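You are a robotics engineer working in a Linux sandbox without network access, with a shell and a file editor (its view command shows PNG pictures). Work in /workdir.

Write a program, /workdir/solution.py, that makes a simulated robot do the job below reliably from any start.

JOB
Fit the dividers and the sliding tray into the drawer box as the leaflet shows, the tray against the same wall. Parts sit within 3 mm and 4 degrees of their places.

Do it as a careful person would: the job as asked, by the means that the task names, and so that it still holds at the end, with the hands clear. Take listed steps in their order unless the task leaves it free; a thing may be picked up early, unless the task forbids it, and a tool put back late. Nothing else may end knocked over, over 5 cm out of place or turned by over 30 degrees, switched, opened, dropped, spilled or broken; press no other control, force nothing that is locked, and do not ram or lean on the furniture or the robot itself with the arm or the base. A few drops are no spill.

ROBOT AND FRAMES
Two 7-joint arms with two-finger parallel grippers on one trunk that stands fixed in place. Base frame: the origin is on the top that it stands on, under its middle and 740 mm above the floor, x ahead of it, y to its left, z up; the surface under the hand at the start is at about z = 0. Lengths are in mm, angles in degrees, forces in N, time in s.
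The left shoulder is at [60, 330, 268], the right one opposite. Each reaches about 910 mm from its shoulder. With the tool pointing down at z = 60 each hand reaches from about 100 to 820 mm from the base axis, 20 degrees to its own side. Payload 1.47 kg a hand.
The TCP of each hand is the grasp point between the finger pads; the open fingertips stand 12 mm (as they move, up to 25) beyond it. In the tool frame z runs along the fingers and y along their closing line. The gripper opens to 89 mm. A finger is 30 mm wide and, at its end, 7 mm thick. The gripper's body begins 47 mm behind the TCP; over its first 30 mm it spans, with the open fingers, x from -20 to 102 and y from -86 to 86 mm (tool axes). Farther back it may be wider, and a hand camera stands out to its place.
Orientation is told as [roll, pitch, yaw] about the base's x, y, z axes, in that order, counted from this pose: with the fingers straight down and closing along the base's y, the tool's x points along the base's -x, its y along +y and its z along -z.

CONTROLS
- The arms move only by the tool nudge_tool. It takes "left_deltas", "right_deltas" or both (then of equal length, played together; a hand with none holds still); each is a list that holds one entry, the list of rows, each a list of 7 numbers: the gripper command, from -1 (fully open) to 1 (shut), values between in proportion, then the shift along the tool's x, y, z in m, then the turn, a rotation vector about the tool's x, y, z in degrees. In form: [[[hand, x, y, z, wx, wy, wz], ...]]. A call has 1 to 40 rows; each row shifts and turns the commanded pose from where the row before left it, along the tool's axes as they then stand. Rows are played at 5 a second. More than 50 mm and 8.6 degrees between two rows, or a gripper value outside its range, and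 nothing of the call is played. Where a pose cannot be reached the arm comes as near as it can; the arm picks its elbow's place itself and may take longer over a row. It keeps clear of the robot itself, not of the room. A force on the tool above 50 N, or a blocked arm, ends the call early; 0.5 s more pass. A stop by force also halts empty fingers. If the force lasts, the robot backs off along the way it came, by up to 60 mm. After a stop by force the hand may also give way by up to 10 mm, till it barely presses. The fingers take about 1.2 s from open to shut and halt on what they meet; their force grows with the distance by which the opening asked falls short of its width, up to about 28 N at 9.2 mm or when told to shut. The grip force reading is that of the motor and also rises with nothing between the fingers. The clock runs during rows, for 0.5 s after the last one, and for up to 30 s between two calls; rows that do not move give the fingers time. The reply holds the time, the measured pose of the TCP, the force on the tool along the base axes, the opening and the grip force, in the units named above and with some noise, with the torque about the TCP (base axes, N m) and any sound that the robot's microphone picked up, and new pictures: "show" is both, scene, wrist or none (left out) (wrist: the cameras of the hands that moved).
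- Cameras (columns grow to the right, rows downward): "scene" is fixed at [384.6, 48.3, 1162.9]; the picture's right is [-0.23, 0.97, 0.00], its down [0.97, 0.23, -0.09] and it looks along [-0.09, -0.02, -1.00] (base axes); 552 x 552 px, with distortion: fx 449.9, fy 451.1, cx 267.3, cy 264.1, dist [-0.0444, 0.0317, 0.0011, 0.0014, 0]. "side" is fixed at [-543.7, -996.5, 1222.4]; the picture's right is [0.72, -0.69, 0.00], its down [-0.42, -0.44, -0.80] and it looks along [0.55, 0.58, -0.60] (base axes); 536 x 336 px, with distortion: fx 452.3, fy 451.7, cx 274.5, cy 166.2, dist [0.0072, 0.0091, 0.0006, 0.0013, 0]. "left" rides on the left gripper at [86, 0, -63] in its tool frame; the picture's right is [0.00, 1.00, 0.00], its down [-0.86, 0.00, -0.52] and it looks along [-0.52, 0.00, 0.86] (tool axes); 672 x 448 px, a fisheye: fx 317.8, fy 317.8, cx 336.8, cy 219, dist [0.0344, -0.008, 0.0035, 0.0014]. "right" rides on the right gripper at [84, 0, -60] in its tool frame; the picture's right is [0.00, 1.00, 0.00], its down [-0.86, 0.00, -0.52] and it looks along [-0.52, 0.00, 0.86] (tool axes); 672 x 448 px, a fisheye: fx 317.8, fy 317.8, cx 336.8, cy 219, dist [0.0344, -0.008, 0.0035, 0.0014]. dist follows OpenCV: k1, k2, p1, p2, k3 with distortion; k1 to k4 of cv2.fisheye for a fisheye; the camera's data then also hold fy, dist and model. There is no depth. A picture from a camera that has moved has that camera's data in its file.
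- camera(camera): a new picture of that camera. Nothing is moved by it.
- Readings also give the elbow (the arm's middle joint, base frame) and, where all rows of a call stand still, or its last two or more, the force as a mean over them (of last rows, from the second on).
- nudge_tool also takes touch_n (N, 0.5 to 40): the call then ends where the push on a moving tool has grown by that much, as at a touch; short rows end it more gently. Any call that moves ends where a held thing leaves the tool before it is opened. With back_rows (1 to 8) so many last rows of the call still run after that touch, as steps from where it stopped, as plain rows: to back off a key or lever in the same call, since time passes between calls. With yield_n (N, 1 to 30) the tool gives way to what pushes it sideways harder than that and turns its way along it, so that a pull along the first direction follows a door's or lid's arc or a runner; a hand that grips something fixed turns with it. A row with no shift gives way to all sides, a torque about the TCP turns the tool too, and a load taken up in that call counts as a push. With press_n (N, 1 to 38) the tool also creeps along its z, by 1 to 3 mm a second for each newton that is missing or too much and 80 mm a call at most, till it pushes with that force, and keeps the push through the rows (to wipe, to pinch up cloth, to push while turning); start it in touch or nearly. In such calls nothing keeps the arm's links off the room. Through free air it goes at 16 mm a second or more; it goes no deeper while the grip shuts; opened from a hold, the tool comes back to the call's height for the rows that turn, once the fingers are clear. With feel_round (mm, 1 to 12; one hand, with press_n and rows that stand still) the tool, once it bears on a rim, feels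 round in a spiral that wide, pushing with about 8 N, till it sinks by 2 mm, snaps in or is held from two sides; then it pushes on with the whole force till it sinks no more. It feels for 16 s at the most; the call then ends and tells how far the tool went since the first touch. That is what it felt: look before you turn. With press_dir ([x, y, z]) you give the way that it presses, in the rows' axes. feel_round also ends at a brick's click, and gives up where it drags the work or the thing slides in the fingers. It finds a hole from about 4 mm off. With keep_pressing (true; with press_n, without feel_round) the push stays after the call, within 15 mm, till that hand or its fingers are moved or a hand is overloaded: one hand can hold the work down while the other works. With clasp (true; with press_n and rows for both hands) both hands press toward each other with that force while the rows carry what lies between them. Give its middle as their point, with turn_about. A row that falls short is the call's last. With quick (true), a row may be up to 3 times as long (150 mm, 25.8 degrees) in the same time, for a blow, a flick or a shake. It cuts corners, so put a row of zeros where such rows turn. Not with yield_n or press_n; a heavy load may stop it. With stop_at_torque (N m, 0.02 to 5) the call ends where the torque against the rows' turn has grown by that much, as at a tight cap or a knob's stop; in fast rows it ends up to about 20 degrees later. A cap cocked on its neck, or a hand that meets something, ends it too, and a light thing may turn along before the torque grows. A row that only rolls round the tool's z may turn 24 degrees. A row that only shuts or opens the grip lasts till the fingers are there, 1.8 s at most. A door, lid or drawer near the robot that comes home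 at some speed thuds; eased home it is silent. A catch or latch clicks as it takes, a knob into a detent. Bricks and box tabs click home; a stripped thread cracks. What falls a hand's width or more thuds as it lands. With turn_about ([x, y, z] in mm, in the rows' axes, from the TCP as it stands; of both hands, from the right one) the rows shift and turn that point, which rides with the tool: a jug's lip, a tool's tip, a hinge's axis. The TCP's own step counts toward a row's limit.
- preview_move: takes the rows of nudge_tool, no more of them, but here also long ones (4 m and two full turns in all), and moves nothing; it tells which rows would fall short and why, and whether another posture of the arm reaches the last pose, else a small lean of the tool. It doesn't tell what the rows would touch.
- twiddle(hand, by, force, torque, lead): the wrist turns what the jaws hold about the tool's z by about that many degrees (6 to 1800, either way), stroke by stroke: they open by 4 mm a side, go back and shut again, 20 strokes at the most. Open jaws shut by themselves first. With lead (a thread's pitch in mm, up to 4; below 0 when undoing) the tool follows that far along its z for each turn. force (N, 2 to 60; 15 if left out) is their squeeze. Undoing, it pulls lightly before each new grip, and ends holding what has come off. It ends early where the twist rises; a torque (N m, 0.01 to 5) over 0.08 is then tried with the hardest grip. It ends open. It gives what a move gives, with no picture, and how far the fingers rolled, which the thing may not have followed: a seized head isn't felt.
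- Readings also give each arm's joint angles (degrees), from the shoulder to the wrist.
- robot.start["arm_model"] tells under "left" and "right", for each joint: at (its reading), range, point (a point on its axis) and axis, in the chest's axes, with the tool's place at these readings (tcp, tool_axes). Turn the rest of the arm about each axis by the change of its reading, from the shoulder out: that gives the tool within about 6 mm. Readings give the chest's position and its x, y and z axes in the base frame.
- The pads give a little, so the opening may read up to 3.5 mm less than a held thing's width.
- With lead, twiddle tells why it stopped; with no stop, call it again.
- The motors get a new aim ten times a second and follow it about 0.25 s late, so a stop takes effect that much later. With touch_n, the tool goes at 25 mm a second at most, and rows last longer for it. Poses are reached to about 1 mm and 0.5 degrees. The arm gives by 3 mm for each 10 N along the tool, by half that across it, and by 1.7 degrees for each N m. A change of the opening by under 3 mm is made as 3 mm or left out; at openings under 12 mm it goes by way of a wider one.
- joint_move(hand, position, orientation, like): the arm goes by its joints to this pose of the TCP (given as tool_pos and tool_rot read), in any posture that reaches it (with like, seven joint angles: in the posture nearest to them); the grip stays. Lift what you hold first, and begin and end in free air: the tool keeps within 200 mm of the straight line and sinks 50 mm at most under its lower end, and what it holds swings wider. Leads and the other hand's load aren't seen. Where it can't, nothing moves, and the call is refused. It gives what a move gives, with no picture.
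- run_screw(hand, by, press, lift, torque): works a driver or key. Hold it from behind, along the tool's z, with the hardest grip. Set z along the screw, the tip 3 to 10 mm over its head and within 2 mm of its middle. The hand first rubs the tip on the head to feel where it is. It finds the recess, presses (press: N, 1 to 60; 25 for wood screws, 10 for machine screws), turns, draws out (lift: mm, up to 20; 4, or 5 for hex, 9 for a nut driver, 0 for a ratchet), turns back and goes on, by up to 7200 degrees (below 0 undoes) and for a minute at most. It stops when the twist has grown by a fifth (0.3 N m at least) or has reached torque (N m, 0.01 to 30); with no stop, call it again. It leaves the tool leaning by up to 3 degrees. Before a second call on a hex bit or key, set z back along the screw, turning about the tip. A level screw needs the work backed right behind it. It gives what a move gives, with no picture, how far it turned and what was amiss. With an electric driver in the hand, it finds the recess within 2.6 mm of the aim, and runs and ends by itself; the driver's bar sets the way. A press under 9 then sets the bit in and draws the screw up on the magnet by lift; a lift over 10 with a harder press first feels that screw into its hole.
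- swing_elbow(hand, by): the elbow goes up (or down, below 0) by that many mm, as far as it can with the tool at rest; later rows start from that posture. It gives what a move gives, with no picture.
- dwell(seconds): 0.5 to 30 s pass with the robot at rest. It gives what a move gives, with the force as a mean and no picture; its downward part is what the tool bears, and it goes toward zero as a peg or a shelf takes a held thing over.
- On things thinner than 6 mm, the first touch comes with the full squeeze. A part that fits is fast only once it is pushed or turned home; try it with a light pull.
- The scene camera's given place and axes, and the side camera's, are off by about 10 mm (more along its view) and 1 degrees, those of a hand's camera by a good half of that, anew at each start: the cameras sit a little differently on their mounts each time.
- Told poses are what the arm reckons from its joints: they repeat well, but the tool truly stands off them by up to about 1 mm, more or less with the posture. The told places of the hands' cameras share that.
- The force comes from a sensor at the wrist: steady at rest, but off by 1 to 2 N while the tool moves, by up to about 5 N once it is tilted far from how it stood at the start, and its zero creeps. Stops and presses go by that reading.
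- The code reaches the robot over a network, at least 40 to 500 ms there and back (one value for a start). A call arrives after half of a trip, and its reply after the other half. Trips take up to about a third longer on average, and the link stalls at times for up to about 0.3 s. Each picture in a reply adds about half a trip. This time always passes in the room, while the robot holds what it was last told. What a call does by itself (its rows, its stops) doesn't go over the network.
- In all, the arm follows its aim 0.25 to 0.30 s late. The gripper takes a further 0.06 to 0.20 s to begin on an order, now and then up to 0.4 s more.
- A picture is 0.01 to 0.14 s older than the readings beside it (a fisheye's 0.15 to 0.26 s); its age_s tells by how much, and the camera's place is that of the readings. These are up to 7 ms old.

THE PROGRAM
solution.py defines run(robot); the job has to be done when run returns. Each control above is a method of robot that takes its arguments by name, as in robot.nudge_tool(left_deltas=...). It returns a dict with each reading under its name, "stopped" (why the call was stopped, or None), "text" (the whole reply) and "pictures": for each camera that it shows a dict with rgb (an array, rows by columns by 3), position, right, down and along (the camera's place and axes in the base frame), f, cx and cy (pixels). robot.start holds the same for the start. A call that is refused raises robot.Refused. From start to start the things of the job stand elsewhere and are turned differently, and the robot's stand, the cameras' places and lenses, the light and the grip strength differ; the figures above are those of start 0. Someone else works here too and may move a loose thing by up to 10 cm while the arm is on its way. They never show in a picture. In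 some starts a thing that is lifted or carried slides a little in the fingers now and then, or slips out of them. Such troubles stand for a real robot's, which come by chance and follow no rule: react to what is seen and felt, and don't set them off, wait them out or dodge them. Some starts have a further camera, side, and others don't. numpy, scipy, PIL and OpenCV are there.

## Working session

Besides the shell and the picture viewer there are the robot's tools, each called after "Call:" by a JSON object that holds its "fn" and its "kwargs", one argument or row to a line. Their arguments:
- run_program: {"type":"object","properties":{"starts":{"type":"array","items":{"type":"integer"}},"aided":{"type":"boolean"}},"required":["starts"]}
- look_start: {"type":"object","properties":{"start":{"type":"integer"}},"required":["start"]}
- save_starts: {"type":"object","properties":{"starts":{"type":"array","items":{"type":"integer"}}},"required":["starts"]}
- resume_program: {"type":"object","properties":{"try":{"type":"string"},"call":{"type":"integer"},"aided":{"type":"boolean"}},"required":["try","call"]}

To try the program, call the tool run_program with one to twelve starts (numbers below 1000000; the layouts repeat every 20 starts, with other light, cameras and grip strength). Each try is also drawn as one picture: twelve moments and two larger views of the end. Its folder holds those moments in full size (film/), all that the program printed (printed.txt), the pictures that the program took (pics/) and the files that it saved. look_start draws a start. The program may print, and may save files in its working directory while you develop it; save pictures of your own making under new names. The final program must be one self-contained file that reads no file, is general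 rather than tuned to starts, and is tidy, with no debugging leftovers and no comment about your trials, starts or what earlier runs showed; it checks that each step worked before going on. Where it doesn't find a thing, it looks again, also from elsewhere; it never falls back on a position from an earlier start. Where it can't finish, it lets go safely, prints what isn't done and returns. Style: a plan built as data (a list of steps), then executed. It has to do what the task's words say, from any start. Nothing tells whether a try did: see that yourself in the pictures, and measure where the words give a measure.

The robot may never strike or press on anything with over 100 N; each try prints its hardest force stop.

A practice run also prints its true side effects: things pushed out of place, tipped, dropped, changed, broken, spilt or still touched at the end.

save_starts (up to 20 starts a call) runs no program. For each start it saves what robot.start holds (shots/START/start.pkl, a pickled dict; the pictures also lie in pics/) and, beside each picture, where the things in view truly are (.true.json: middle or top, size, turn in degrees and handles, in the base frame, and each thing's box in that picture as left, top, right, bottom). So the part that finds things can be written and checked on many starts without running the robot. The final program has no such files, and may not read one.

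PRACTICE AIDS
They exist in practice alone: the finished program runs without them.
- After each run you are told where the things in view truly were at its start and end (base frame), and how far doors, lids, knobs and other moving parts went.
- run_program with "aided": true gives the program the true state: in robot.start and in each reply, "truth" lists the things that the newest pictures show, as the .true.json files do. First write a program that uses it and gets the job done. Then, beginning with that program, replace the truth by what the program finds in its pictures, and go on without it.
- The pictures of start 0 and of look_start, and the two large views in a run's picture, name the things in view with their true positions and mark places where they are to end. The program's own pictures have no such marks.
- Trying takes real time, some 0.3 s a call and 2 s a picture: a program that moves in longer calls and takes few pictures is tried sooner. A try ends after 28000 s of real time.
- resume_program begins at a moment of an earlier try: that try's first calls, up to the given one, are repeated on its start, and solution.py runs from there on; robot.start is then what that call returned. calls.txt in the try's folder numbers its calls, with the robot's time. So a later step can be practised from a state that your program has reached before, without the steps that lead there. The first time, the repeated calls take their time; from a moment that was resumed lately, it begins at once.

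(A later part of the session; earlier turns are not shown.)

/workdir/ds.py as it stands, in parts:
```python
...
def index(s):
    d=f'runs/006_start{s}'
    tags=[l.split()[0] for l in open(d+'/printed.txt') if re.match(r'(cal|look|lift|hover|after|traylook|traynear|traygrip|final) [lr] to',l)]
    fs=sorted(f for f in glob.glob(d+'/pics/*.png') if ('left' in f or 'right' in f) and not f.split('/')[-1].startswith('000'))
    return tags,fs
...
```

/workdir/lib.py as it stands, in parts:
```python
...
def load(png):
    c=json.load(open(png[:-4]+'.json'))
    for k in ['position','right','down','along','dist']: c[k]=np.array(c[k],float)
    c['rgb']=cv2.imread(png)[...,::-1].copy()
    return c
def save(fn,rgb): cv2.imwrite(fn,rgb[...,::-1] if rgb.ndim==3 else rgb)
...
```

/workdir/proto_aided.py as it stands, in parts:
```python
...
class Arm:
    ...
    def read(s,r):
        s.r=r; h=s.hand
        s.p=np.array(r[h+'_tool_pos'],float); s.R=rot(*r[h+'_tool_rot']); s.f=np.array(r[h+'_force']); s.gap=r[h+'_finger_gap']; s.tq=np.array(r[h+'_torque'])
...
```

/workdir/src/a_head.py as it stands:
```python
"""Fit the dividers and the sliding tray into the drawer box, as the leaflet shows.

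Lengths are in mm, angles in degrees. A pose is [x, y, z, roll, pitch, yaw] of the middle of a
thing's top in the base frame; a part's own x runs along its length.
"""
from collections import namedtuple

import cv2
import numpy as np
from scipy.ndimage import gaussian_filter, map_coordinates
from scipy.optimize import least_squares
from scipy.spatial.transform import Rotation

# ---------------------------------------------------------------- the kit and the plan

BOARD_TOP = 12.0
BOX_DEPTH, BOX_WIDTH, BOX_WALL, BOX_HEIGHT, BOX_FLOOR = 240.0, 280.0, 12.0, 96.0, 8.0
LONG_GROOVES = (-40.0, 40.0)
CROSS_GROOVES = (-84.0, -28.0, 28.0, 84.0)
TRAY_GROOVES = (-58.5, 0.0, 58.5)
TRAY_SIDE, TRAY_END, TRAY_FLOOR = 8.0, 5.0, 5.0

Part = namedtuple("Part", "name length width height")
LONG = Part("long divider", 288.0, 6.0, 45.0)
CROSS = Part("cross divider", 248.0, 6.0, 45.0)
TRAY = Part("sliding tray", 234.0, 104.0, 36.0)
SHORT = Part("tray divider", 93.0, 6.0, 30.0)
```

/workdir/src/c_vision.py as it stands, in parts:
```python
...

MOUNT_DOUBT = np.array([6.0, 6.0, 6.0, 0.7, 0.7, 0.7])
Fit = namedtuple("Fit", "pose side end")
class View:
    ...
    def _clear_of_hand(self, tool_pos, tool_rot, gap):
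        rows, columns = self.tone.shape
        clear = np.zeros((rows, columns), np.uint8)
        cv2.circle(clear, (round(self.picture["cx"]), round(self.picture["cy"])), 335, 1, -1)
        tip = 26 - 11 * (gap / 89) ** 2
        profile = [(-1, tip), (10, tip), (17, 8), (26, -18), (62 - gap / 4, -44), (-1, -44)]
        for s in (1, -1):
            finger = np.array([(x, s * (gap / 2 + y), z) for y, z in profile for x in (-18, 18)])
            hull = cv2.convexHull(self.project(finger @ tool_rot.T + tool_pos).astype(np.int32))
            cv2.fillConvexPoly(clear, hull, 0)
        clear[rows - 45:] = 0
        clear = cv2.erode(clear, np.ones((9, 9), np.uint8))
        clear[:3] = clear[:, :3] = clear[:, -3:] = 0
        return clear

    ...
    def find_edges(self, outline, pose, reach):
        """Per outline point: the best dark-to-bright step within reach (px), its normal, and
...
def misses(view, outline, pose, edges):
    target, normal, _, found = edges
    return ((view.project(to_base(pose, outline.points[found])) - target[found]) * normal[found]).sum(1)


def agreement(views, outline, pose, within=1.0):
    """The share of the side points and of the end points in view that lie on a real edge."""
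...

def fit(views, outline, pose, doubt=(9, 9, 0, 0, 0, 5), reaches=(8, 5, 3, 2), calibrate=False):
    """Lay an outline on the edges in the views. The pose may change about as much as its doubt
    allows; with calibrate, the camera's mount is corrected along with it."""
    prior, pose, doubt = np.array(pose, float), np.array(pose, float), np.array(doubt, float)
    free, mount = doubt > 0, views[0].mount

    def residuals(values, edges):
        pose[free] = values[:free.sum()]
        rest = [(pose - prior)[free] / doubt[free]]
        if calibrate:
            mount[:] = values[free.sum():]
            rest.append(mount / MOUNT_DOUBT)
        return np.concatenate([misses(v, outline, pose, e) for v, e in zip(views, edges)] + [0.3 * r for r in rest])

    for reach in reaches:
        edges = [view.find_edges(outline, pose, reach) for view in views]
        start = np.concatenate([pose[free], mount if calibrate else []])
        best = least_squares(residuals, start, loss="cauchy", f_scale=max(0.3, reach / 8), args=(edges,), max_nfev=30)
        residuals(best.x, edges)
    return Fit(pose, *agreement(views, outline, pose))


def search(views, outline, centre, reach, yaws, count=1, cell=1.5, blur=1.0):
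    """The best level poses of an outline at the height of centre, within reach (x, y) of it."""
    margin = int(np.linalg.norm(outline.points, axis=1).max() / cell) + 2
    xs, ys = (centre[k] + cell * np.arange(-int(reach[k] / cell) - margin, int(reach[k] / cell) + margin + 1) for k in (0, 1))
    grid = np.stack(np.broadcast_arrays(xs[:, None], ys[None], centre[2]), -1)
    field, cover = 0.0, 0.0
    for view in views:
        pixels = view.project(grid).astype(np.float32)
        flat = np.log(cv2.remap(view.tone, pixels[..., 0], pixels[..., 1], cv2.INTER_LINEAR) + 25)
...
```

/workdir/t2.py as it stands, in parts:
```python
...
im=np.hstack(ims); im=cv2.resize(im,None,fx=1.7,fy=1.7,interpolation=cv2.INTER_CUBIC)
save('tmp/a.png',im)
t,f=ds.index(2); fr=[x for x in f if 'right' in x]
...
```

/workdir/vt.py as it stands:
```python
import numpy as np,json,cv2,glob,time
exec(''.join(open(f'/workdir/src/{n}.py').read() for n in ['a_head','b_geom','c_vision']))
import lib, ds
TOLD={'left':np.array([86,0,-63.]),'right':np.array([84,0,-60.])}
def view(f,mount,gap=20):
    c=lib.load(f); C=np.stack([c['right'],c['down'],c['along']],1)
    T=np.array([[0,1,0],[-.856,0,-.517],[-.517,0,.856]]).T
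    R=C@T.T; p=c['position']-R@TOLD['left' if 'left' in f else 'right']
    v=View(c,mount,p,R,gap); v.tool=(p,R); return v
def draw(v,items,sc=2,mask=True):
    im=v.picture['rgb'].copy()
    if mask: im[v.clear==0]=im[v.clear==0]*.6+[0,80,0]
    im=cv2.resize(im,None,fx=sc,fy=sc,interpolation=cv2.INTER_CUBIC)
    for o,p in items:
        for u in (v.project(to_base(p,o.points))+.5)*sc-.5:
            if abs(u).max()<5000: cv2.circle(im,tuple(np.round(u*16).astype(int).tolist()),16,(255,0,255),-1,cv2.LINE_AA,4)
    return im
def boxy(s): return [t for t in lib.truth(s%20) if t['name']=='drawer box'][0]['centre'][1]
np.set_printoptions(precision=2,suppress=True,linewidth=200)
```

```bash
cd /workdir; python3 - <<'E'
s=open('src/c_vision.py').read()
a=s.index('def fit(views'); b=s.index('def search(')
s=s[:a]+'''def fit(views, outline, pose, doubt=(9, 9, 0, 0, 0, 5), reaches=(8, 5, 3, 2), calibrate=False):
    """Lay an outline on the edges in the views. The pose may change about as much as its doubt
    allows; with calibrate, the camera's mount is corrected along with it."""
    mount = views[0].mount
    values, prior = np.concatenate([pose, mount]), np.concatenate([pose, np.zeros(6)])
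    doubt = np.concatenate([doubt, MOUNT_DOUBT * calibrate])
    free = np.flatnonzero(doubt)

    def residuals(trial):
        mount[:] = trial[6:]
        return np.concatenate([misses(view, outline, trial[:6], e) for view, e in zip(views, edges)])

    for reach in reaches:
        edges = [view.find_edges(outline, values[:6], reach) for view in views]
        slopes = np.stack([(residuals(values + 0.01 * np.eye(12)[i]) - residuals(values)) / 0.01 for i in free], 1)
        for scale in np.geomspace(reach, max(0.3, reach / 8), 6):
            miss = residuals(values)
            weighted = slopes.T / (scale ** 2 + miss ** 2) / 8
            values[free] -= np.linalg.solve(weighted @ slopes + np.diag(doubt[free] ** -2.0),
                                            weighted @ miss + (values - prior)[free] / doubt[free] ** 2)
        mount[:] = values[6:]
    return Fit(values[:6], *agreement(views, outline, values[:6]))


'''+s[b:]
open('src/c_vision.py','w').write(s)
E
sed -i '/least_squares/d' src/a_head.py
cat > t3.py <<'E'
from vt import *
import pickle
out={}
for s in ds.STARTS:
    t,f=ds.index(s); by=boxy(s)
    for hand in ('left','right'):
        if hand=='right' and s in (7,18): continue
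        F=[x for x in f if hand in x]; m=np.zeros(6); t0=time.time()
        v0=view(F[0],m,89)
        V=[view(x,m,89) for x in F[1:5]]
        ps=search([v0],BOX_RIM,[380,0,108],[150,300],np.arange(-30,31,2),count=8,cell=2.5,blur=3)
        rs=[fit([v0],BOX_RIM,p,(15,15,8,1.5,1.5,3),(10,7,5,3,2)) for p in ps]
        k=int(np.argmax([min(r[1:]) for r in rs])); p=rs[k].pose
        t1=time.time(); q=p.copy(); q[2:5]=108,0,0
        r=fit([v0]+V,BOX_RIM,q,(15,15,1,0,0,5),(24,16,10,6,3,2),True)
        print(s,hand[0],k,p-[380.5,by,108,0,0,0],'%.2f %.2f'%rs[k][1:],'|',r.pose[[0,1,2,5]]-[380.5,by,108,0],'%.2f %.2f'%r[1:],m,'%.1f %.1f'%(t1-t0,time.time()-t1))
        out[s,hand]=(m,r.pose)
pickle.dump(out,open('tmp/cal.pkl','wb'))
E
python3 t3.py
```

```text
0 l 0 [-5.27 -0.98 -1.98  0.04  0.14  0.3 ] 0.97 0.89 | [ 1.2   0.29 -0.04  0.03] 0.92 0.83 [-2.4  -4.65 -4.6   0.14  0.06  0.38] 0.4 0.2
0 r 6 [-10.9  -12.62  -5.05  -1.77   1.86   1.65] 0.74 0.81 | [-11.28 -11.04  -0.13  -0.4 ] 0.36 0.61 [-0.71  8.61 -0.08  0.26  0.03  0.86] 0.4 0.2
2 l 0 [  7.5  104.08  12.77   0.8    0.9   -0.25] 0.52 0.38 | [ 0.29 96.66 -0.2   0.87] 0.17 0.41 [-3.11 -2.05 -9.4   0.99  0.05 -1.04] 0.4 0.2
2 r 0 [-1.98 -5.84 14.14 -1.7   2.21  1.3 ] 0.68 0.76 | [-0.13 -0.25  0.07  0.28] 0.92 0.87 [ 3.6  -1.15  2.03 -0.28  0.17  0.02] 0.4 0.2
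3 l 7 [ 4.82  8.81 15.05  1.57  1.86 -1.85] 0.73 0.76 | [ 8.7   9.43  0.01 -0.01] 0.47 0.91 [-10.44  -1.     0.42  -0.53  -0.29  -0.5 ] 0.4 0.2
3 r 0 [ 3.73  5.35  1.72  0.06  0.16 -0.22] 1.00 0.93 | [0.19 0.01 0.05 0.05] 1.00 0.98 [ 4.41  2.09  3.1   0.18  0.19 -0.27] 0.4 0.2
5 l 0 [ 8.75 -1.75  3.6   0.22  0.15  0.17] 0.98 0.91 | [ 0.36 -0.14  0.17 -0.05] 0.94 0.96 [-3.87  4.6   9.11  0.18  0.34  0.44] 0.4 0.2
5 r 0 [-1.23  4.15 -0.14  0.34  0.6  -0.13] 0.76 0.77 | [ 0.57 -0.01 -0.07 -0.06] 0.94 0.93 [ 2.66  3.36 -0.98  0.8   0.17  0.12] 0.4 0.2
7 l 0 [-5.15 -7.57  4.13 -0.54  0.59  0.16] 0.98 0.76 | [-0.25  1.03  0.02  0.04] 0.93 0.87 [-5.75 -2.32  0.23  0.69 -0.49 -0.15] 0.4 0.2
9 l 0 [ 3.48  8.84 10.81  2.29 -0.46  0.39] 0.94 0.61 | [ 1.17  0.56 -0.09  0.1 ] 0.94 0.95 [ 7.35  2.84 -3.6  -0.42 -0.88 -0.24] 0.4 0.2
9 r 0 [-2.49 -4.75 15.87 -0.91  0.97  0.54] 0.63 0.78 | [ 0.17 -0.34  0.05 -0.01] 0.89 0.83 [ 4.73 -2.36  0.35 -0.29 -0.21 -0.14] 0.4 0.2
10 l 0 [ -2.38 121.51   6.12   1.02   0.99  -0.34] 0.33 0.60 | [  4.37 126.12   0.14   0.07] 0.17 0.52 [-4.95 -6.36  1.98  0.45  0.11 -0.17] 0.4 0.2
10 r 0 [ 4.58 -6.64 11.92 -3.33  0.07 -0.38] 0.86 0.56 | [ 0.15 -0.29 -0.03 -0.18] 0.92 0.88 [-0.18  5.63  2.31  0.09 -0.04 -0.12] 0.4 0.2
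12 l 0 [ 3.    9.7  10.03  2.58 -0.1  -0.36] 0.82 0.55 | [ 0.46  1.12 -0.15 -0.17] 0.85 0.90 [-2.5   4.93 -2.44 -0.36 -0.02  0.04] 0.4 0.2
12 r 0 [-6.12 -0.75  0.24  0.33 -0.31 -0.4 ] 0.96 0.82 | [ 0.19  0.8  -0.09 -0.05] 0.98 0.97 [-5.75 -7.06 -8.01 -0.45  0.88  0.01] 0.4 0.2
14 l 0 [ 17.7  113.47  10.9    1.01   0.55   0.11] 0.42 0.51 | [ 21.8  122.42   0.14   0.46] 0.21 0.29 [-4.46 -4.3   3.4   0.15 -0.45 -0.84] 0.4 0.2
14 r 4 [-1.52  0.49  9.4  -0.74  0.82 -0.18] 0.59 0.81 | [ 0.4  -0.07 -0.18  0.  ] 0.95 0.92 [10.74  3.29 -6.2   0.36 -0.21 -0.65] 0.4 0.2
15 l 6 [  0.27   6.95 -13.34   0.06  -0.37  -0.13] 0.97 0.93 | [ 0.8   0.74 -0.32  0.12] 0.72 0.90 [  4.82   4.43 -11.18  -0.4    0.28  -0.19] 0.4 0.2
15 r 1 [ -4.9  -12.89  10.1   -2.09   1.84   1.18] 0.84 0.79 | [ 1.   -0.14 -0.02 -0.15] 0.90 0.78 [-0.17 -4.94 -3.58 -0.33  0.2  -0.38] 0.4 0.2
17 l 6 [ 1.83  7.32 12.19  2.    1.99 -1.73] 0.73 0.67 | [ 8.78  7.78  0.02 -0.41] 0.52 0.92 [-11.49  -2.66  -1.01  -0.32   0.04  -0.32] 0.4 0.2
17 r 0 [ 1.37 -4.98 -4.12 -0.55  0.03  0.18] 1.00 0.96 | [ 0.55  0.31 -0.   -0.11] 1.00 0.99 [-1.76  1.46 -0.86 -0.11 -0.68 -0.16] 0.4 0.2
18 l 0 [ 3.33  9.67 -4.21  0.27 -0.21  0.17] 0.92 0.76 | [ 0.45  1.55 -0.08  0.03] 0.91 0.88 [ 6.45  2.45 -1.25 -0.16  0.22  0.33] 0.4 0.2
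```

```bash
cd /workdir; python3 - <<'E'
s=open('src/c_vision.py').read()
a=s.index('def fit(views'); b=s.index('def search(')
s=s[:a]+'''def fit(views, outline, pose, doubt=(9, 9, 0, 0, 0, 5), reaches=(8, 5, 3, 2), sightings=None):
    """Lay an outline on the edges in the views; the pose may change about as much as its doubt allows.
    With sightings (the pose as each view alone tells it) the camera's mount is corrected as well."""
    mount = views[0].mount
    values, prior = np.concatenate([pose, mount]), np.concatenate([pose, np.zeros(6)])
    doubt = np.concatenate([doubt, MOUNT_DOUBT * bool(sightings)])
    free = np.flatnonzero(doubt)

    def residuals(trial):
        mount[:] = trial[6:]
        return np.concatenate([misses(view, outline, trial[:6], e) for view, e in zip(views, edges)])

    for reach in reaches:
        if sightings:
            edges = [view.find_edges(outline, seen, 2) for view, seen in zip(views, sightings)]
        else:
            edges = [view.find_edges(outline, values[:6], reach) for view in views]
        slopes = np.stack([(residuals(values + 0.01 * np.eye(12)[i]) - residuals(values)) / 0.01 for i in free], 1)
        for scale in np.geomspace(reach, max(0.3, reach / 8), 6):
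            miss = residuals(values)
            weighted = slopes.T / (scale ** 2 + miss ** 2) / 8
            values[free] -= np.linalg.solve(weighted @ slopes + np.diag(doubt[free] ** -2.0),
                                            weighted @ miss + (values - prior)[free] / doubt[free] ** 2)
        mount[:], sightings = values[6:], None
    return Fit(values[:6], *agreement(views, outline, values[:6]))


'''+s[b:]
s+='''
def locate(views, outline, centre, reach, yaws, doubt, count=3, cell=1.5, blur=1.5):
    """Fits that start from the best places of a search, the most convincing first."""
    fits = [fit(views, outline, pose, doubt) for pose in search(views, outline, centre, reach, yaws, count, cell, blur)]
    return sorted(fits, key=lambda f: -(f.side + f.end / 2))

'''
open('src/c_vision.py','w').write(s)
E
cat > t3.py <<'E'
from vt import *
import pickle
out={}
for s in ds.STARTS:
    t,f=ds.index(s); by=boxy(s)
    for hand in ('left','right'):
        if hand=='right' and s in (7,18): continue
        F=[x for x in f if hand in x]; m=np.zeros(6); t0=time.time()
        V=[view(x,m,89) for x in F[1:5]]+[view(F[7 if hand=='left' else 10],m,6 if hand=='left' else 20)]
        if hand=='left': V+=[view(F[11],m,6)]
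        rs=[locate([v],BOX_RIM,[380,by+5,108],[30,30],np.arange(-5,6),(10,10,8,1,1,2),cell=2,blur=2)[0] for v in V]
        t1=time.time(); q=rs[0].pose.copy(); q[2:5]=108,0,0
        r=fit(V,BOX_RIM,q,(15,15,1,0,0,5),(30,5,3,2),[r.pose for r in rs])
        print(s,hand[0],np.array([min(r[1:]) for r in rs]),'|',r.pose[[0,1,2,5]]-[380.5,by,108,0],'%.2f %.2f'%r[1:],m,'%.1f %.1f'%(t1-t0,time.time()-t1))
        out[s,hand]=(m,r.pose)
pickle.dump(out,open('tmp/cal.pkl','wb'))
E
python3 t3.py
```

```text
0 l [0.72 0.91 0.92 0.8  0.   0.  ] | [ 1.26  0.22 -0.02  0.03] 0.91 0.87 [-2.51 -4.6  -4.65  0.17  0.07  0.38] 0.7 0.1
0 r [0.51 0.52 0.36 0.56 0.56] | [ 0.73 -0.02 -0.52  0.38] 0.97 0.80 [ -0.63   4.68 -19.43  -0.03   0.31   0.  ] 0.6 0.1
2 l [0.49 0.56 0.51 0.55 0.5  0.2 ] | [-8.64  9.04 -0.04 -0.81] 0.31 0.29 [ 7.31 -2.28 -2.55 -0.79 -1.08  0.44] 0.7 0.1
2 r [0.99 1.   0.88 0.96 1.  ] | [-0.13 -0.26  0.06  0.23] 1.00 0.93 [ 3.11 -1.07  1.97 -0.26  0.24  0.14] 0.5 0.1
3 l [0.77 0.8  0.97 0.96 0.   0.  ] | [ 0.29  0.9   0.   -0.04] 0.87 0.92 [-2.4   6.65  4.79 -0.36 -0.24 -0.41] 0.7 0.1
3 r [1.   1.   1.   0.99 1.  ] | [ 0.09 -0.09  0.05 -0.36] 1.00 1.00 [ 5.47  2.21  3.18  0.19 -0.05  0.07] 0.5 0.1
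5 l [0.75 1.   1.   0.93 0.   0.  ] | [ 0.44 -0.22  0.15 -0.28] 0.93 0.98 [-3.14  4.58  9.05  0.19  0.18  0.6 ] 0.6 0.1
5 r [1.   1.   0.98 0.94 1.  ] | [ 0.49 -0.09 -0.08 -0.15] 1.00 0.99 [ 2.04  3.52 -0.96  0.83  0.26  0.28] 0.6 0.1
7 l [0.94 1.   0.57 0.9  0.   0.  ] | [-0.28  1.04  0.1   0.13] 0.92 0.93 [-6.44 -2.29  0.25  0.68 -0.35 -0.18] 0.6 0.1
9 l [0.74 0.77 0.54 0.95 0.   0.  ] | [ 1.42  0.31 -0.1  -0.21] 0.92 0.99 [ 6.38  2.77 -3.79 -0.39 -0.74  0.2 ] 0.7 0.1
9 r [0.74 0.64 0.72 0.93 0.37] | [ 0.08 -0.4   0.05 -0.13] 0.92 0.84 [ 4.39 -2.23  0.41 -0.26 -0.16  0.02] 0.6 0.1
10 l [0.6  0.73 0.81 0.61 0.   0.  ] | [-8.93  8.42 -0.12 -1.51] 0.50 0.71 [ 9.45  7.62  1.56 -0.18 -2.16  0.43] 0.6 0.1
10 r [1.   1.   1.   0.96 1.  ] | [ 0.17 -0.26 -0.02  0.18] 0.96 0.90 [-1.72  5.68  2.3   0.12  0.27 -0.35] 0.5 0.1
12 l [0.75 0.76 0.67 0.89 0.   0.  ] | [ 0.41  1.14 -0.18  0.03] 0.89 0.95 [-2.17  5.06 -2.36 -0.31 -0.07 -0.23] 0.6 0.1
12 r [0.94 0.95 0.98 0.98 1.  ] | [ 0.1   0.75 -0.08  0.02] 0.99 0.95 [-6.94 -6.91 -8.01 -0.42  1.09  0.01] 0.5 0.1
14 l [0.71 0.76 0.81 0.39 0.   0.  ] | [-7.43 10.44 -0.01 -1.39] 0.48 0.63 [ 8.3   7.28  5.09 -0.04 -2.    0.82] 0.6 0.1
14 r [0.98 0.73 0.62 0.25 0.71] | [ 0.3  -0.15 -0.19 -0.31] 0.99 0.96 [11.78  3.36 -6.06  0.37 -0.42 -0.41] 0.6 0.1
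15 l [0.42 0.56 0.81 0.42 0.5  0.  ] | [ 0.26  1.19 -0.13 -0.99] 0.50 0.67 [ 8.37  2.32 -5.12 -0.24 -1.69 -0.06] 0.7 0.1
15 r [0.7  0.75 0.98 0.94 0.52] | [ 1.01 -0.15 -0.02 -0.37] 0.87 0.74 [ 1.73 -4.96 -3.55 -0.33 -0.16 -0.3 ] 0.6 0.1
17 l [0.98 0.99 0.91 0.97 0.   0.  ] | [ 0.83 -0.03  0.02 -0.33] 0.99 0.94 [-3.95  4.65  3.11 -0.14  0.1  -0.39] 0.7 0.1
17 r [1.   1.   1.   0.99 1.  ] | [ 0.55  0.32  0.01 -0.08] 1.00 1.00 [-1.76  1.52 -0.88 -0.09 -0.67 -0.21] 0.6 0.1
18 l [0.74 0.99 1.   0.85 0.   0.  ] | [ 0.58  1.45 -0.13 -0.07] 0.92 0.93 [ 6.29  2.51 -1.31 -0.1   0.24  0.45] 0.6 0.1
```

```bash
cd /workdir; cat > t4.py <<'E'
from vt import *
ims=[]
for s,hand,k in [(0,'right',1),(2,'left',1),(15,'left',1),(14,'left',4)]:
    t,f=ds.index(s); by=boxy(s)
    F=[x for x in f if hand in x]; m=np.zeros(6)
    v=view(F[k],m,89)
    ps=search([v],BOX_RIM,[380,by+5,108],[30,30],np.arange(-5,6),3,cell=2,blur=2)
    print(ps)
    r=locate([v],BOX_RIM,[380,by+5,108],[30,30],np.arange(-5,6),(10,10,8,1,1,2),cell=2,blur=2)[0]; print(r)
    ims.append(draw(v,[(BOX_RIM,r.pose)],1.25))
lib.save('tmp/a.png',np.vstack([np.hstack(ims[:2]),np.hstack(ims[2:])]))
E
python3 t4.py
```

```text
[array([378., 109., 108.,   0.,   0.,   0.]), array([378., 139., 108.,   0.,   0.,   0.]), array([378., 103., 108.,   0.,   0.,   2.])]
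Fit(pose=array([375.83, 136.91, 104.01,   0.24,   0.05,   0.3 ]), side=np.float64(0.5092592592592593), end=np.float64(0.9206349206349206))
[array([402., 107., 108.,   0.,   0.,   0.]), array([372.,  67., 108.,   0.,   0.,   0.]), array([402.,  83., 108.,   0.,   0.,   1.])]
Fit(pose=array([369.69,  66.63, 111.54,   0.27,   0.99,   0.1 ]), side=np.float64(0.48514851485148514), end=np.float64(0.8359375))
[array([382., 117., 108.,   0.,   0.,   0.]), array([382., 155., 108.,   0.,   0.,   0.]), array([380., 123., 108.,   0.,   0.,  -1.])]
Fit(pose=array([380.87, 119.37, 107.48,   0.18,   0.65,  -0.2 ]), side=np.float64(0.41818181818181815), end=np.float64(0.9206349206349206))
[array([370.,  23., 108.,   0.,   0.,   0.]), array([368.,  47., 108.,   0.,   0.,   2.]), array([398.,  43., 108.,   0.,   0.,   0.])]
Fit(pose=array([372.78,  25.21, 107.62,  -1.91,  -0.04,   0.34]), side=np.float64(0.7542857142857143), end=np.float64(0.38571428571428573))
```

View /workdir/tmp/a.png

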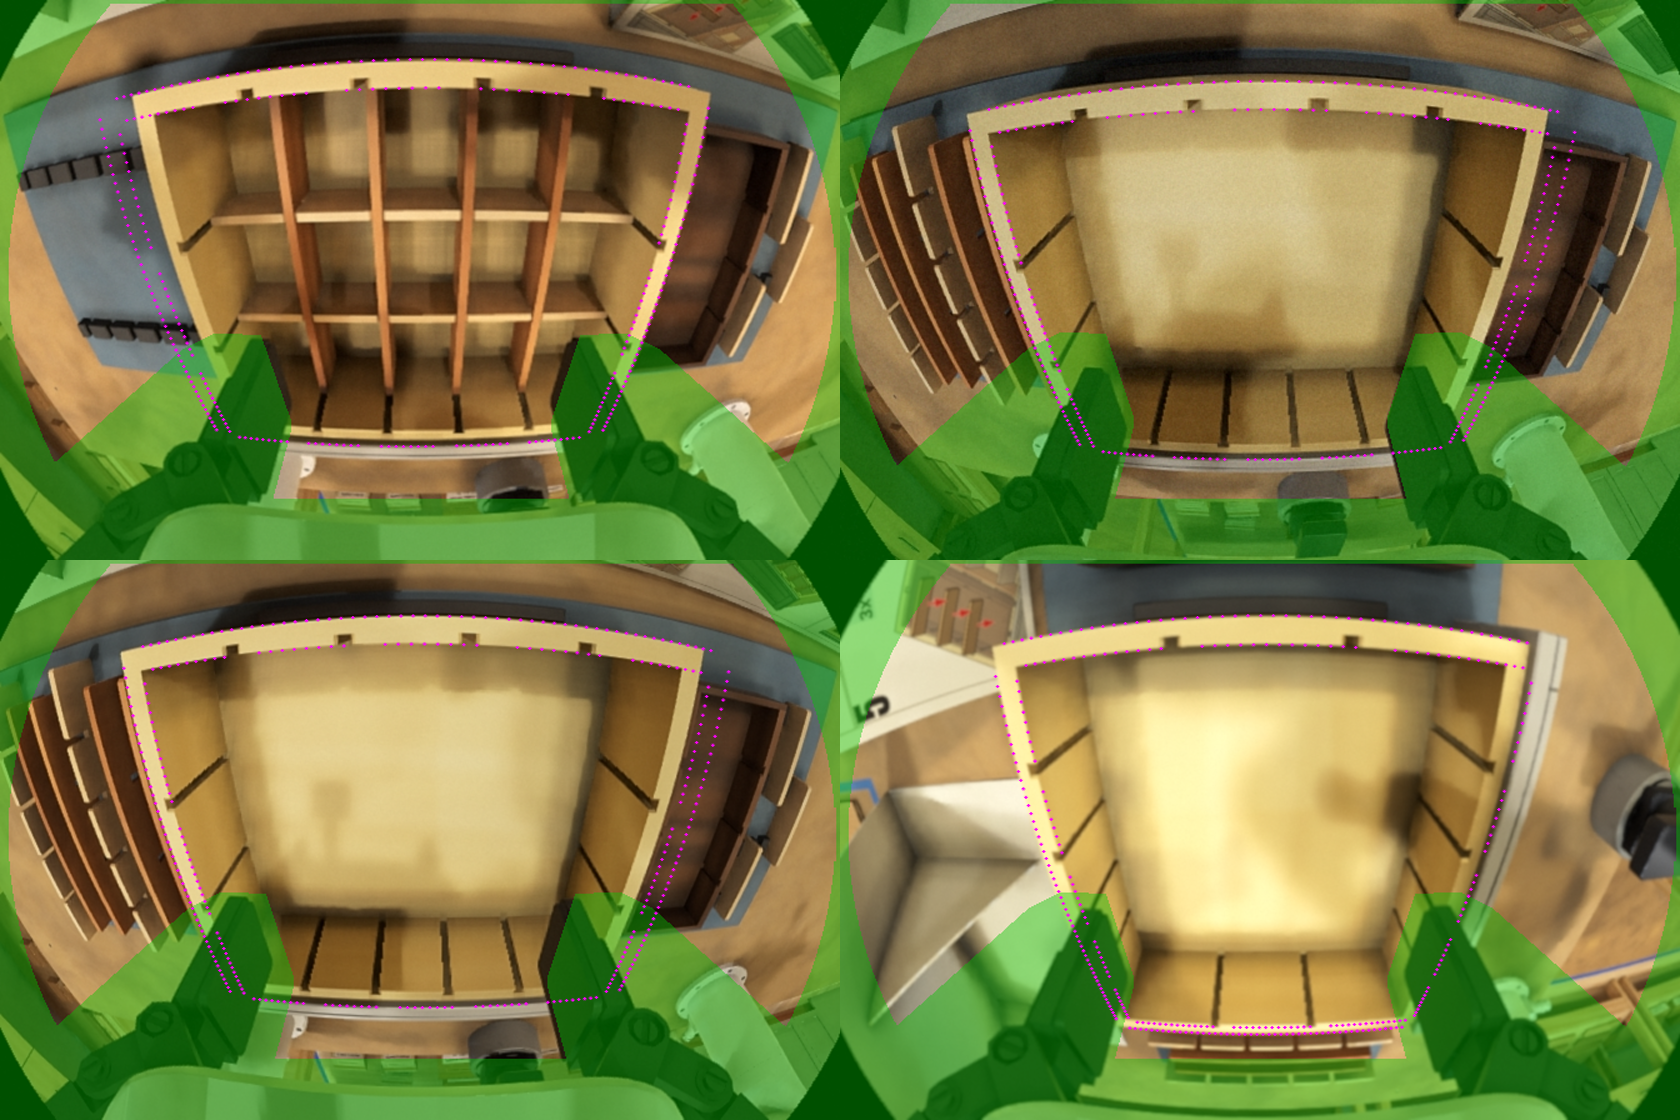

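```bash
cd /workdir; python3 - <<'E'
s=open('src/c_vision.py').read()
a=s.index('def locate(')
s=s[:a]+'''def locate(views, outline, centre, reach, yaws, doubt, rises=(0,), count=1, cell=1.5, blur=1.5):
    """Fits that start from the best places of a search at some heights, the most convincing first."""
    fits = [fit(views, outline, pose, doubt) for rise in rises
            for pose in search(views, outline, centre[:3] + rise * UP, reach, yaws, count, cell, blur)]
    return sorted(fits, key=lambda f: -(f.side + f.end / 2))

'''
s=s.replace("np.array([6.0, 6.0, 6.0, 0.7, 0.7, 0.7])","np.array([6.0, 6.0, 10.0, 0.6, 0.6, 0.6])")
s=s.replace("(26, -18), (62 - gap / 4, -44), (-1, -44)]","(22, -18), (-1, -44), (40 - gap / 4, -44)]")
open('src/c_vision.py','w').write(s)
E
cat > t3.py <<'E'
from vt import *
import pickle
out={}
for s in ds.STARTS:
    t,f=ds.index(s); by=boxy(s)
    for hand in ('left','right'):
        if hand=='right' and s in (7,18): continue
        F=[x for x in f if hand in x]; m=np.zeros(6); t0=time.time()
        V=[view(x,m,89) for x in F[1:5]]+[view(F[0],m,89)]
        r0=locate([V[0]],BOX_RIM,np.array([380,0,108.]),[150,300],np.arange(-30,31,2),(10,10,8,1,1,2),np.arange(-24,25,6),cell=2.5,blur=2.5)[0]
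        r1=locate([V[4]],BOX_RIM,np.array([380,0,108.]),[150,300],np.arange(-30,31,2),(10,10,8,1,1,2),np.arange(-24,25,6),cell=2.5,blur=2.5)[0]
        print('   ',r0.pose-[380.5,by,108,0,0,0],np.array(r0[1:]),r1.pose-[380.5,by,108,0,0,0],np.array(r1[1:]))
        rs=[locate([v],BOX_RIM,r0.pose,[25,25],r0.pose[5]+np.arange(-2,3),(10,10,8,1,1,2),(-6,0,6),cell=2,blur=2)[0] for v in V]
        t1=time.time(); q=rs[0].pose.copy(); q[2:5]=108,0,0
        r=fit(V,BOX_RIM,q,(15,15,1,0,0,5),(30,5,3,2),[r.pose for r in rs])
        print(s,hand[0],np.array([min(r[1:]) for r in rs]),'|',r.pose[[0,1,2,5]]-[380.5,by,108,0],'%.2f %.2f'%r[1:],m,'%.1f %.1f'%(t1-t0,time.time()-t1))
        out[s,hand]=(m,r.pose)
pickle.dump(out,open('tmp/cal.pkl','wb'))
E
python3 t3.py
```

```text
    [-5.29 -1.91 -1.26  0.12  0.12  0.32] [1.   0.72] [-5.28 -0.98 -2.01  0.03  0.14  0.3 ] [0.97 0.89]
0 l [0.72 0.91 0.92 0.8  0.89] | [1.2  0.29 0.03 0.03] 0.92 0.84 [-2.41 -4.62 -4.66  0.14  0.06  0.38] 4.6 0.1
    [ -5.22   0.85 -19.55   0.17  -0.03   0.27] [1.   0.78] [ -7.     1.6  -18.56   0.27  -0.06   0.16] [0.88 0.76]
0 r [0.79 0.65 0.94 0.93 0.76] | [ 0.66 -0.13 -0.23 -0.06] 0.94 0.79 [  1.02   4.85 -19.59  -0.05  -0.01   0.34] 4.5 0.1
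    [-11.89   3.42 -10.15   0.3    0.35   0.03] [1.   0.96] [-12.67   4.47 -11.48   0.34   0.33  -0.09] [1.   0.99]
2 l [0.96 0.96 0.99 0.96 0.99] | [-0.67  0.61 -0.08  0.06] 0.95 0.98 [  1.26  -3.19 -14.63   0.3    0.37   0.17] 4.4 0.1
    [ 1.01  4.3   1.79 -0.   -0.37  0.2 ] [1.   0.98] [ 2.4   4.36  2.98  0.17 -0.31 -0.33] [0.74 0.8 ]
2 r [0.98 1.   0.65 0.96 0.74] | [-0.13 -0.25  0.04  0.28] 0.92 0.87 [ 3.61 -1.16  2.06 -0.28  0.17  0.02] 4.6 0.1
    [ 9.67 -1.6  -0.19 -0.68 -0.63 -0.26] [0.77 0.95] [  8.   135.56  19.92   0.61   0.59  -0.75] [0.42 0.48]
3 l [0.77 0.84 0.97 0.96 0.8 ] | [ 0.25  0.94 -0.07 -0.07] 0.86 0.90 [-1.99  6.58  4.89 -0.38 -0.31 -0.41] 4.7 0.1
    [ 3.35  5.17  1.92 -0.01  0.04 -0.28] [1. 1.] [ 3.73  5.35  1.72  0.06  0.16 -0.22] [1.   0.94]
3 r [1.   1.   1.   0.99 0.94] | [0.18 0.   0.   0.05] 1.00 0.98 [ 4.41  2.06  3.15  0.18  0.18 -0.27] 4.4 0.1
    [ 8.32 -2.37  5.91  0.24  0.12  0.14] [0.75 1.  ] [ 8.74 -1.75  3.6   0.22  0.14  0.17] [0.98 0.91]
5 l [0.75 1.   1.   0.93 0.91] | [ 0.37 -0.14  0.03 -0.05] 0.94 0.97 [-3.87  4.52  9.23  0.18  0.34  0.43] 4.5 0.1
    [ 0.47  3.38 -1.12  0.14  0.7  -0.03] [1. 1.] [-1.23  4.08 -0.06  0.33  0.57 -0.14] [0.76 0.77]
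5 r [1.   1.   0.98 0.94 0.76] | [ 0.57 -0.01 -0.06 -0.06] 0.94 0.93 [ 2.66  3.36 -0.99  0.8   0.17  0.12] 4.1 0.1
    [-4.05 -6.21  3.11 -0.59  0.71  0.17] [1.   0.94] [-5.16 -7.56  4.18 -0.52  0.55  0.17] [0.98 0.77]
7 l [0.94 1.   0.74 0.9  0.77] | [-0.25  1.03  0.02  0.04] 0.93 0.87 [-5.77 -2.33  0.24  0.69 -0.49 -0.15] 4.2 0.1
    [ 2.97  4.85 -5.63 -0.94 -0.39  0.37] [0.74 0.98] [ 4.79  3.38 -1.76 -0.9  -0.52  0.33] [0.98 0.85]
9 l [0.74 1.   1.   0.95 0.85] | [ 1.17  0.55 -0.04  0.1 ] 0.94 0.95 [ 7.34  2.86 -3.65 -0.42 -0.88 -0.24] 4.5 0.1
    [-0.71  3.22  0.69 -0.17 -0.38 -0.03] [1.   0.74] [-0.2   3.63 -0.8  -0.12 -0.32 -0.05] [0.86 0.82]
9 r [0.74 0.57 0.72 0.92 0.82] | [ 0.17 -0.33  0.05 -0.01] 0.89 0.84 [ 4.73 -2.36  0.36 -0.28 -0.21 -0.14] 4.4 0.1
    [ -1.48  -0.9  -11.83   0.17  -0.42  -0.12] [1.   0.67] [ -1.68   0.26 -12.04   0.09  -0.56  -0.17] [0.87 0.83]
10 l [0.67 0.74 0.8  0.67 0.83] | [-0.66 -0.15 -0.16  0.09] 0.82 0.65 [ -1.98   3.41 -10.24  -0.49   0.3   -0.11] 4.3 0.1
    [ 6.38 -1.85 -0.21  0.22  0.11 -0.25] [1. 1.] [ 6.06 -0.93 -1.08 -0.14  0.18 -0.23] [0.88 0.85]
10 r [1.   1.   1.   0.96 0.85] | [ 0.16 -0.28 -0.06 -0.17] 0.92 0.88 [-0.18  5.6   2.32  0.09 -0.04 -0.12] 4.3 0.1
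    [ 4.64 -0.51 -5.79 -0.51 -0.56 -0.14] [1.   0.94] [ 5.25 -0.33 -4.85 -0.26 -0.81 -0.01] [0.91 0.79]
12 l [0.94 0.98 0.98 0.89 0.79] | [ 0.46  1.11 -0.12 -0.17] 0.85 0.90 [-2.48  4.95 -2.48 -0.36 -0.02  0.04] 4.1 0.1
    [-8.64 -1.47 -4.8   0.72 -0.43 -0.51] [1.   0.94] [-6.03  0.22 -1.97  0.91 -0.3  -0.39] [0.96 1.  ]
12 r [0.94 0.95 0.98 0.98 0.96] | [ 0.19  0.8   0.03 -0.05] 0.98 0.97 [-5.74 -7.   -8.11 -0.45  0.88  0.01] 4.0 0.1
    [ 1.46  1.6  -7.68  0.2  -0.14  0.33] [1.   0.98] [ 1.97  2.35 -9.21  0.33 -0.31  0.27] [0.91 0.77]
14 l [0.98 0.98 0.87 0.78 0.77] | [ 0.48  1.95 -0.12  0.11] 0.86 0.74 [-1.64  3.49 -6.28 -0.2   0.25  0.37] 4.1 0.1
    [-1.02  9.71 -6.58 -0.39  0.13 -0.46] [1.   0.98] [ 0.33  9.2  -9.28 -0.49  0.22 -0.47] [0.86 0.76]
14 r [0.98 1.   0.95 0.94 0.76] | [ 0.4  -0.08 -0.09  0.  ] 0.96 0.92 [10.73  3.33 -6.29  0.36 -0.21 -0.65] 4.1 0.1
    [  0.24   6.55 -13.83  -0.19  -0.26  -0.25] [1. 1.] [  0.27   6.97 -13.46   0.    -0.32  -0.13] [0.97 0.93]
15 l [1.   1.   0.71 0.78 0.93] | [ 1.51  0.05 -0.12 -0.11] 0.89 0.96 [  5.74   4.75 -12.42  -0.25   0.12  -0.04] 3.8 0.1
    [-4.41  0.93 -1.33 -0.07 -0.41 -0.56] [1.   0.69] [ -2.85 -85.6   17.36   0.2   -0.12  -0.62] [0.3  0.76]
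15 r [0.68 0.75 0.98 0.94 0.87] | [ 0.99 -0.15  0.04 -0.15] 0.90 0.78 [-0.18 -4.91 -3.63 -0.33  0.2  -0.38] 3.9 0.1
    [ 7.09 -3.26 -0.12 -0.2  -0.26 -0.73] [1.   0.98] [  9.12  87.71 -20.6    0.12   0.01  -0.35] [0.45 0.37]
17 l [0.98 0.99 0.92 0.97 0.79] | [ 0.85 -0.06 -0.02 -0.49] 0.94 0.94 [-3.62  4.51  3.16 -0.17  0.02 -0.22] 3.9 0.1
    [ 1.83 -4.02 -1.62 -0.6  -0.07  0.08] [1. 1.] [ 1.37 -4.96 -4.24 -0.51  0.05  0.19] [1.   0.96]
17 r [1.   1.   1.   0.99 0.96] | [ 0.55  0.31  0.01 -0.11] 1.00 0.99 [-1.78  1.47 -0.87 -0.11 -0.67 -0.16] 4.0 0.1
    [ 2.36  9.31 -2.71  0.06 -0.16  0.22] [0.73 1.  ] [ 3.36  9.56 -4.5   0.19 -0.14  0.15] [0.93 0.75]
18 l [0.73 1.   1.   0.85 0.75] | [ 0.45  1.55 -0.06  0.03] 0.91 0.88 [ 6.45  2.46 -1.27 -0.16  0.22  0.34] 4.1 0.1
```

```bash
cd /workdir; cat > t5.py <<'E'
from vt import *
import pickle
cal=pickle.load(open('tmp/cal.pkl','rb'))
o=BOX_RIM
key=[(n,round(p[0] if n=='end' else p[1])) for n,p in zip(o.names,o.points)]
K=sorted(set(key)); key=np.array([K.index(k) for k in key]); print([(str(a),b) for a,b in K])
for (s,hand) in [(10,'left'),(14,'left'),(9,'right'),(0,'right'),(17,'right')]:
    m,pose=cal[s,hand]; t,f=ds.index(s); F=[x for x in f if hand in x]
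    print(s,hand,lib.load(F[0])['f'],lib.load(F[0])['dist'])
    for x in F[:5]:
        v=view(x,m,89); e=v.find_edges(o,pose,3); r=np.full(len(key),np.nan); r[e[3]]=misses(v,o,pose,e)
        print('  '.join('%5.2f/%4.2f(%2d/%2d)'%(np.nanmedian(r[key==k]),np.nanstd(r[key==k]),e[3][key==k].sum(),e[2][key==k].sum()) for k in range(len(K))))
E
python3 -W ignore t5.py
```

```text
[('end', -120), ('end', 120), ('end', 132), ('side', -152), ('side', -140), ('side', 140), ('side', 152)]
10 left 317.8 [ 0.03 -0.01  0.    0.  ]
-0.07/0.50(36/37)   1.02/0.66(33/33)   0.14/0.19(41/41)   0.46/0.15(36/36)   0.26/0.09(32/32)  -0.08/0.13(21/41)   0.81/0.09(48/48)
-0.06/0.13(21/27)   1.16/0.21(42/42)   0.40/0.26(56/56)   0.18/0.19(30/30)   0.58/0.18(24/24)   0.18/0.13(24/24)   0.05/0.11(31/31)
  nan/ nan( 0/ 0)   1.21/0.14(42/42)   1.01/0.69(56/56)   0.99/0.16(29/29)  -0.26/0.12(22/22)   0.31/0.20(22/22)   0.47/0.22(30/30)
 1.09/0.15(15/17)   0.45/0.13(17/17)   0.03/0.19(24/24)   1.02/0.86(48/48)   0.32/0.26(41/41)    nan/ nan( 0/ 0)    nan/ nan( 0/ 0)
 1.02/0.18(10/19)   0.30/0.10(19/19)   0.12/0.11(24/27)   0.64/0.38(48/48)   0.88/0.13(41/41)   0.29/0.14(40/40)   1.97/0.72(46/46)
14 left 317.8 [ 0.03 -0.01  0.    0.  ]
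 0.13/0.34(42/42)   1.18/0.63(29/40)   0.03/0.15(50/50)   0.30/0.13(43/43)   0.34/0.16(38/39)   0.24/0.18(26/41)   0.49/0.14(48/48)
 0.24/0.21(27/27)  -0.29/0.23(42/42)   1.23/0.22(56/56)   0.22/0.19(30/30)   0.63/0.18(24/24)  -0.06/0.13(24/24)   0.10/0.15(31/31)
  nan/ nan( 0/ 0)   1.04/0.21(42/42)  -0.08/0.17(56/56)   0.98/0.14(28/28)  -0.17/0.12(22/22)   0.67/0.21(22/22)   0.18/0.16(28/28)
 0.99/0.22(17/17)   0.73/0.34(17/17)  -0.14/0.36(24/24)   0.89/0.28(48/48)   0.35/0.17(41/41)    nan/ nan( 0/ 0)    nan/ nan( 0/ 0)
 0.70/0.22(19/19)   0.57/0.17(19/19)   0.07/0.26(23/27)   0.26/0.20(48/48)   0.81/0.15(41/41)  -0.17/0.13(40/40)   2.20/0.52(46/46)
9 right 317.8 [ 0.03 -0.01  0.    0.  ]
 0.31/0.44(42/42)   2.66/1.04(28/30)  -0.04/0.06(37/37)   0.03/0.09(48/48)   0.39/0.22(20/41)   0.00/0.11(29/29)   0.07/0.08(32/32)
 0.39/0.15(27/27)   0.89/0.13(42/42)   0.53/0.26(56/56)   0.33/0.08(32/32)   0.13/0.07(26/26)   0.73/0.14(24/24)  -0.16/0.20(30/30)
  nan/ nan( 0/ 0)   1.47/0.18(42/42)   0.22/0.26(53/53)   0.22/0.08(28/28)   0.39/0.09(23/23)  -0.20/0.08(21/21)   0.73/0.09(25/25)
 0.44/0.23(17/17)   0.25/0.07(17/17)   0.05/0.12(22/25)    nan/ nan( 0/ 0)    nan/ nan( 0/ 0)   0.40/0.18(41/41)   0.64/0.94(33/48)
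 0.20/0.21(23/23)   0.20/0.10(21/21)   0.03/0.19(26/29)   0.70/0.18(45/45)  -0.05/0.33(39/39)   0.14/0.24(41/41)   0.95/0.20(48/48)
0 right 317.8 [ 0.03 -0.01  0.    0.  ]
 0.06/0.22(39/42)   2.09/0.54(19/19)  -0.00/0.07(22/22)   0.07/0.06(48/48)   0.52/0.20(27/41)   0.24/0.06(17/17)   0.68/0.16(17/17)
-0.07/0.16(26/26)   0.92/0.14(42/42)   0.61/0.46(56/56)   0.14/0.09(32/32)   0.40/0.08(25/25)   0.13/0.20(24/24)   0.29/0.16(31/31)
-0.05/0.11( 2/ 2)   0.39/0.16(42/42)   1.26/0.72(56/56)   0.54/0.11(31/31)  -0.00/0.06(24/24)   0.24/0.20(22/22)   0.16/0.20(30/30)
 1.17/0.25(17/17)   0.37/0.10(17/17)  -0.10/0.15(22/25)    nan/ nan( 0/ 0)    nan/ nan( 0/ 0)   0.37/0.19(41/41)   0.03/0.60(46/48)
 0.93/0.17(18/18)   0.20/0.11(19/19)   0.05/0.21(27/27)   0.39/0.20(45/45)   0.34/0.15(39/39)  -0.02/0.23(41/41)   0.81/0.82(48/48)
17 right 317.8 [ 0.03 -0.01  0.    0.  ]
 0.08/0.21(42/42)   0.35/0.45(39/42)   0.08/0.24(56/56)  -0.02/0.27(48/48)   0.36/0.27(41/41)   0.08/0.09(41/41)   0.09/0.13(48/48)
-0.03/0.23(28/28)   0.19/0.17(42/42)   0.33/0.10(56/56)   0.10/0.11(30/30)   0.12/0.08(24/24)   0.06/0.13(25/25)   0.19/0.17(31/31)
  nan/ nan( 0/ 0)   0.25/0.16(42/42)   0.06/0.11(52/52)   0.23/0.09(24/24)   0.05/0.10(21/21)   0.31/0.17(22/22)  -0.01/0.19(27/27)
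 0.46/0.19(17/17)   0.03/0.06(17/17)   0.18/0.16(24/24)    nan/ nan( 0/ 0)    nan/ nan( 0/ 0)   0.32/0.18(41/41)   0.05/0.22(48/48)
 0.11/0.12(20/20)   0.58/0.09(19/19)  -0.29/0.26(27/27)   0.23/0.20(45/48)   0.01/0.18(41/41)   0.03/0.15(41/41)   0.44/0.14(48/48)
```

```bash
cd /workdir; cat > t5.py <<'E'
from vt import *
import pickle
cal=pickle.load(open('tmp/cal.pkl','rb'))
o=BOX_RIM
for gam in (1,2.2,3,4):
  print('gamma',gam); E=[]
  for (s,hand) in cal:
    m,pose=cal[s,hand]; m=m.copy(); t,f=ds.index(s); F=[x for x in f if hand in x]
    V=[view(x,m,89) for x in F[:5]]
    for v in V:
        lin=gaussian_filter((v.picture['rgb']/255.)**gam,(.6,.6,0))@[.9,.2,-.3]
        v.tone=np.maximum(lin,0)*200/np.percentile(lin,95)
    r=fit(V,o,pose,(15,15,1,0,0,5),(3,3,2),[pose]*5)
    res=np.concatenate([misses(v,o,r.pose,v.find_edges(o,r.pose,3)) for v in V])
    E.append([np.median(res),np.median(abs(res)),r.side,r.end,*(r.pose[[0,1,5]]-[380.5,boxy(s),0])])
  E=np.array(E); print(E.mean(0),E.std(0),E.min(0))
E
python3 -W ignore t5.py
```

```text
gamma 1
[ 0.26  0.3   0.92  0.89  0.4   0.35 -0.03] [0.09 0.07 0.05 0.09 0.53 0.63 0.14] [ 0.12  0.19  0.82  0.65 -0.66 -0.33 -0.49]
gamma 2.2
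[ 0.09  0.19  0.96  0.95  0.37  0.34 -0.01] [0.04 0.03 0.03 0.04 0.55 0.58 0.15] [ 0.02  0.15  0.9   0.84 -0.74 -0.29 -0.47]
gamma 3
[-0.    0.18  0.97  0.96  0.37  0.34 -0.01] [0.03 0.03 0.03 0.04 0.55 0.57 0.16] [-0.09  0.14  0.9   0.86 -0.74 -0.31 -0.46]
gamma 4
[-0.09  0.21  0.97  0.97  0.37  0.34 -0.01] [0.06 0.04 0.02 0.03 0.55 0.58 0.17] [-0.23  0.16  0.9   0.89 -0.73 -0.33 -0.45]
```

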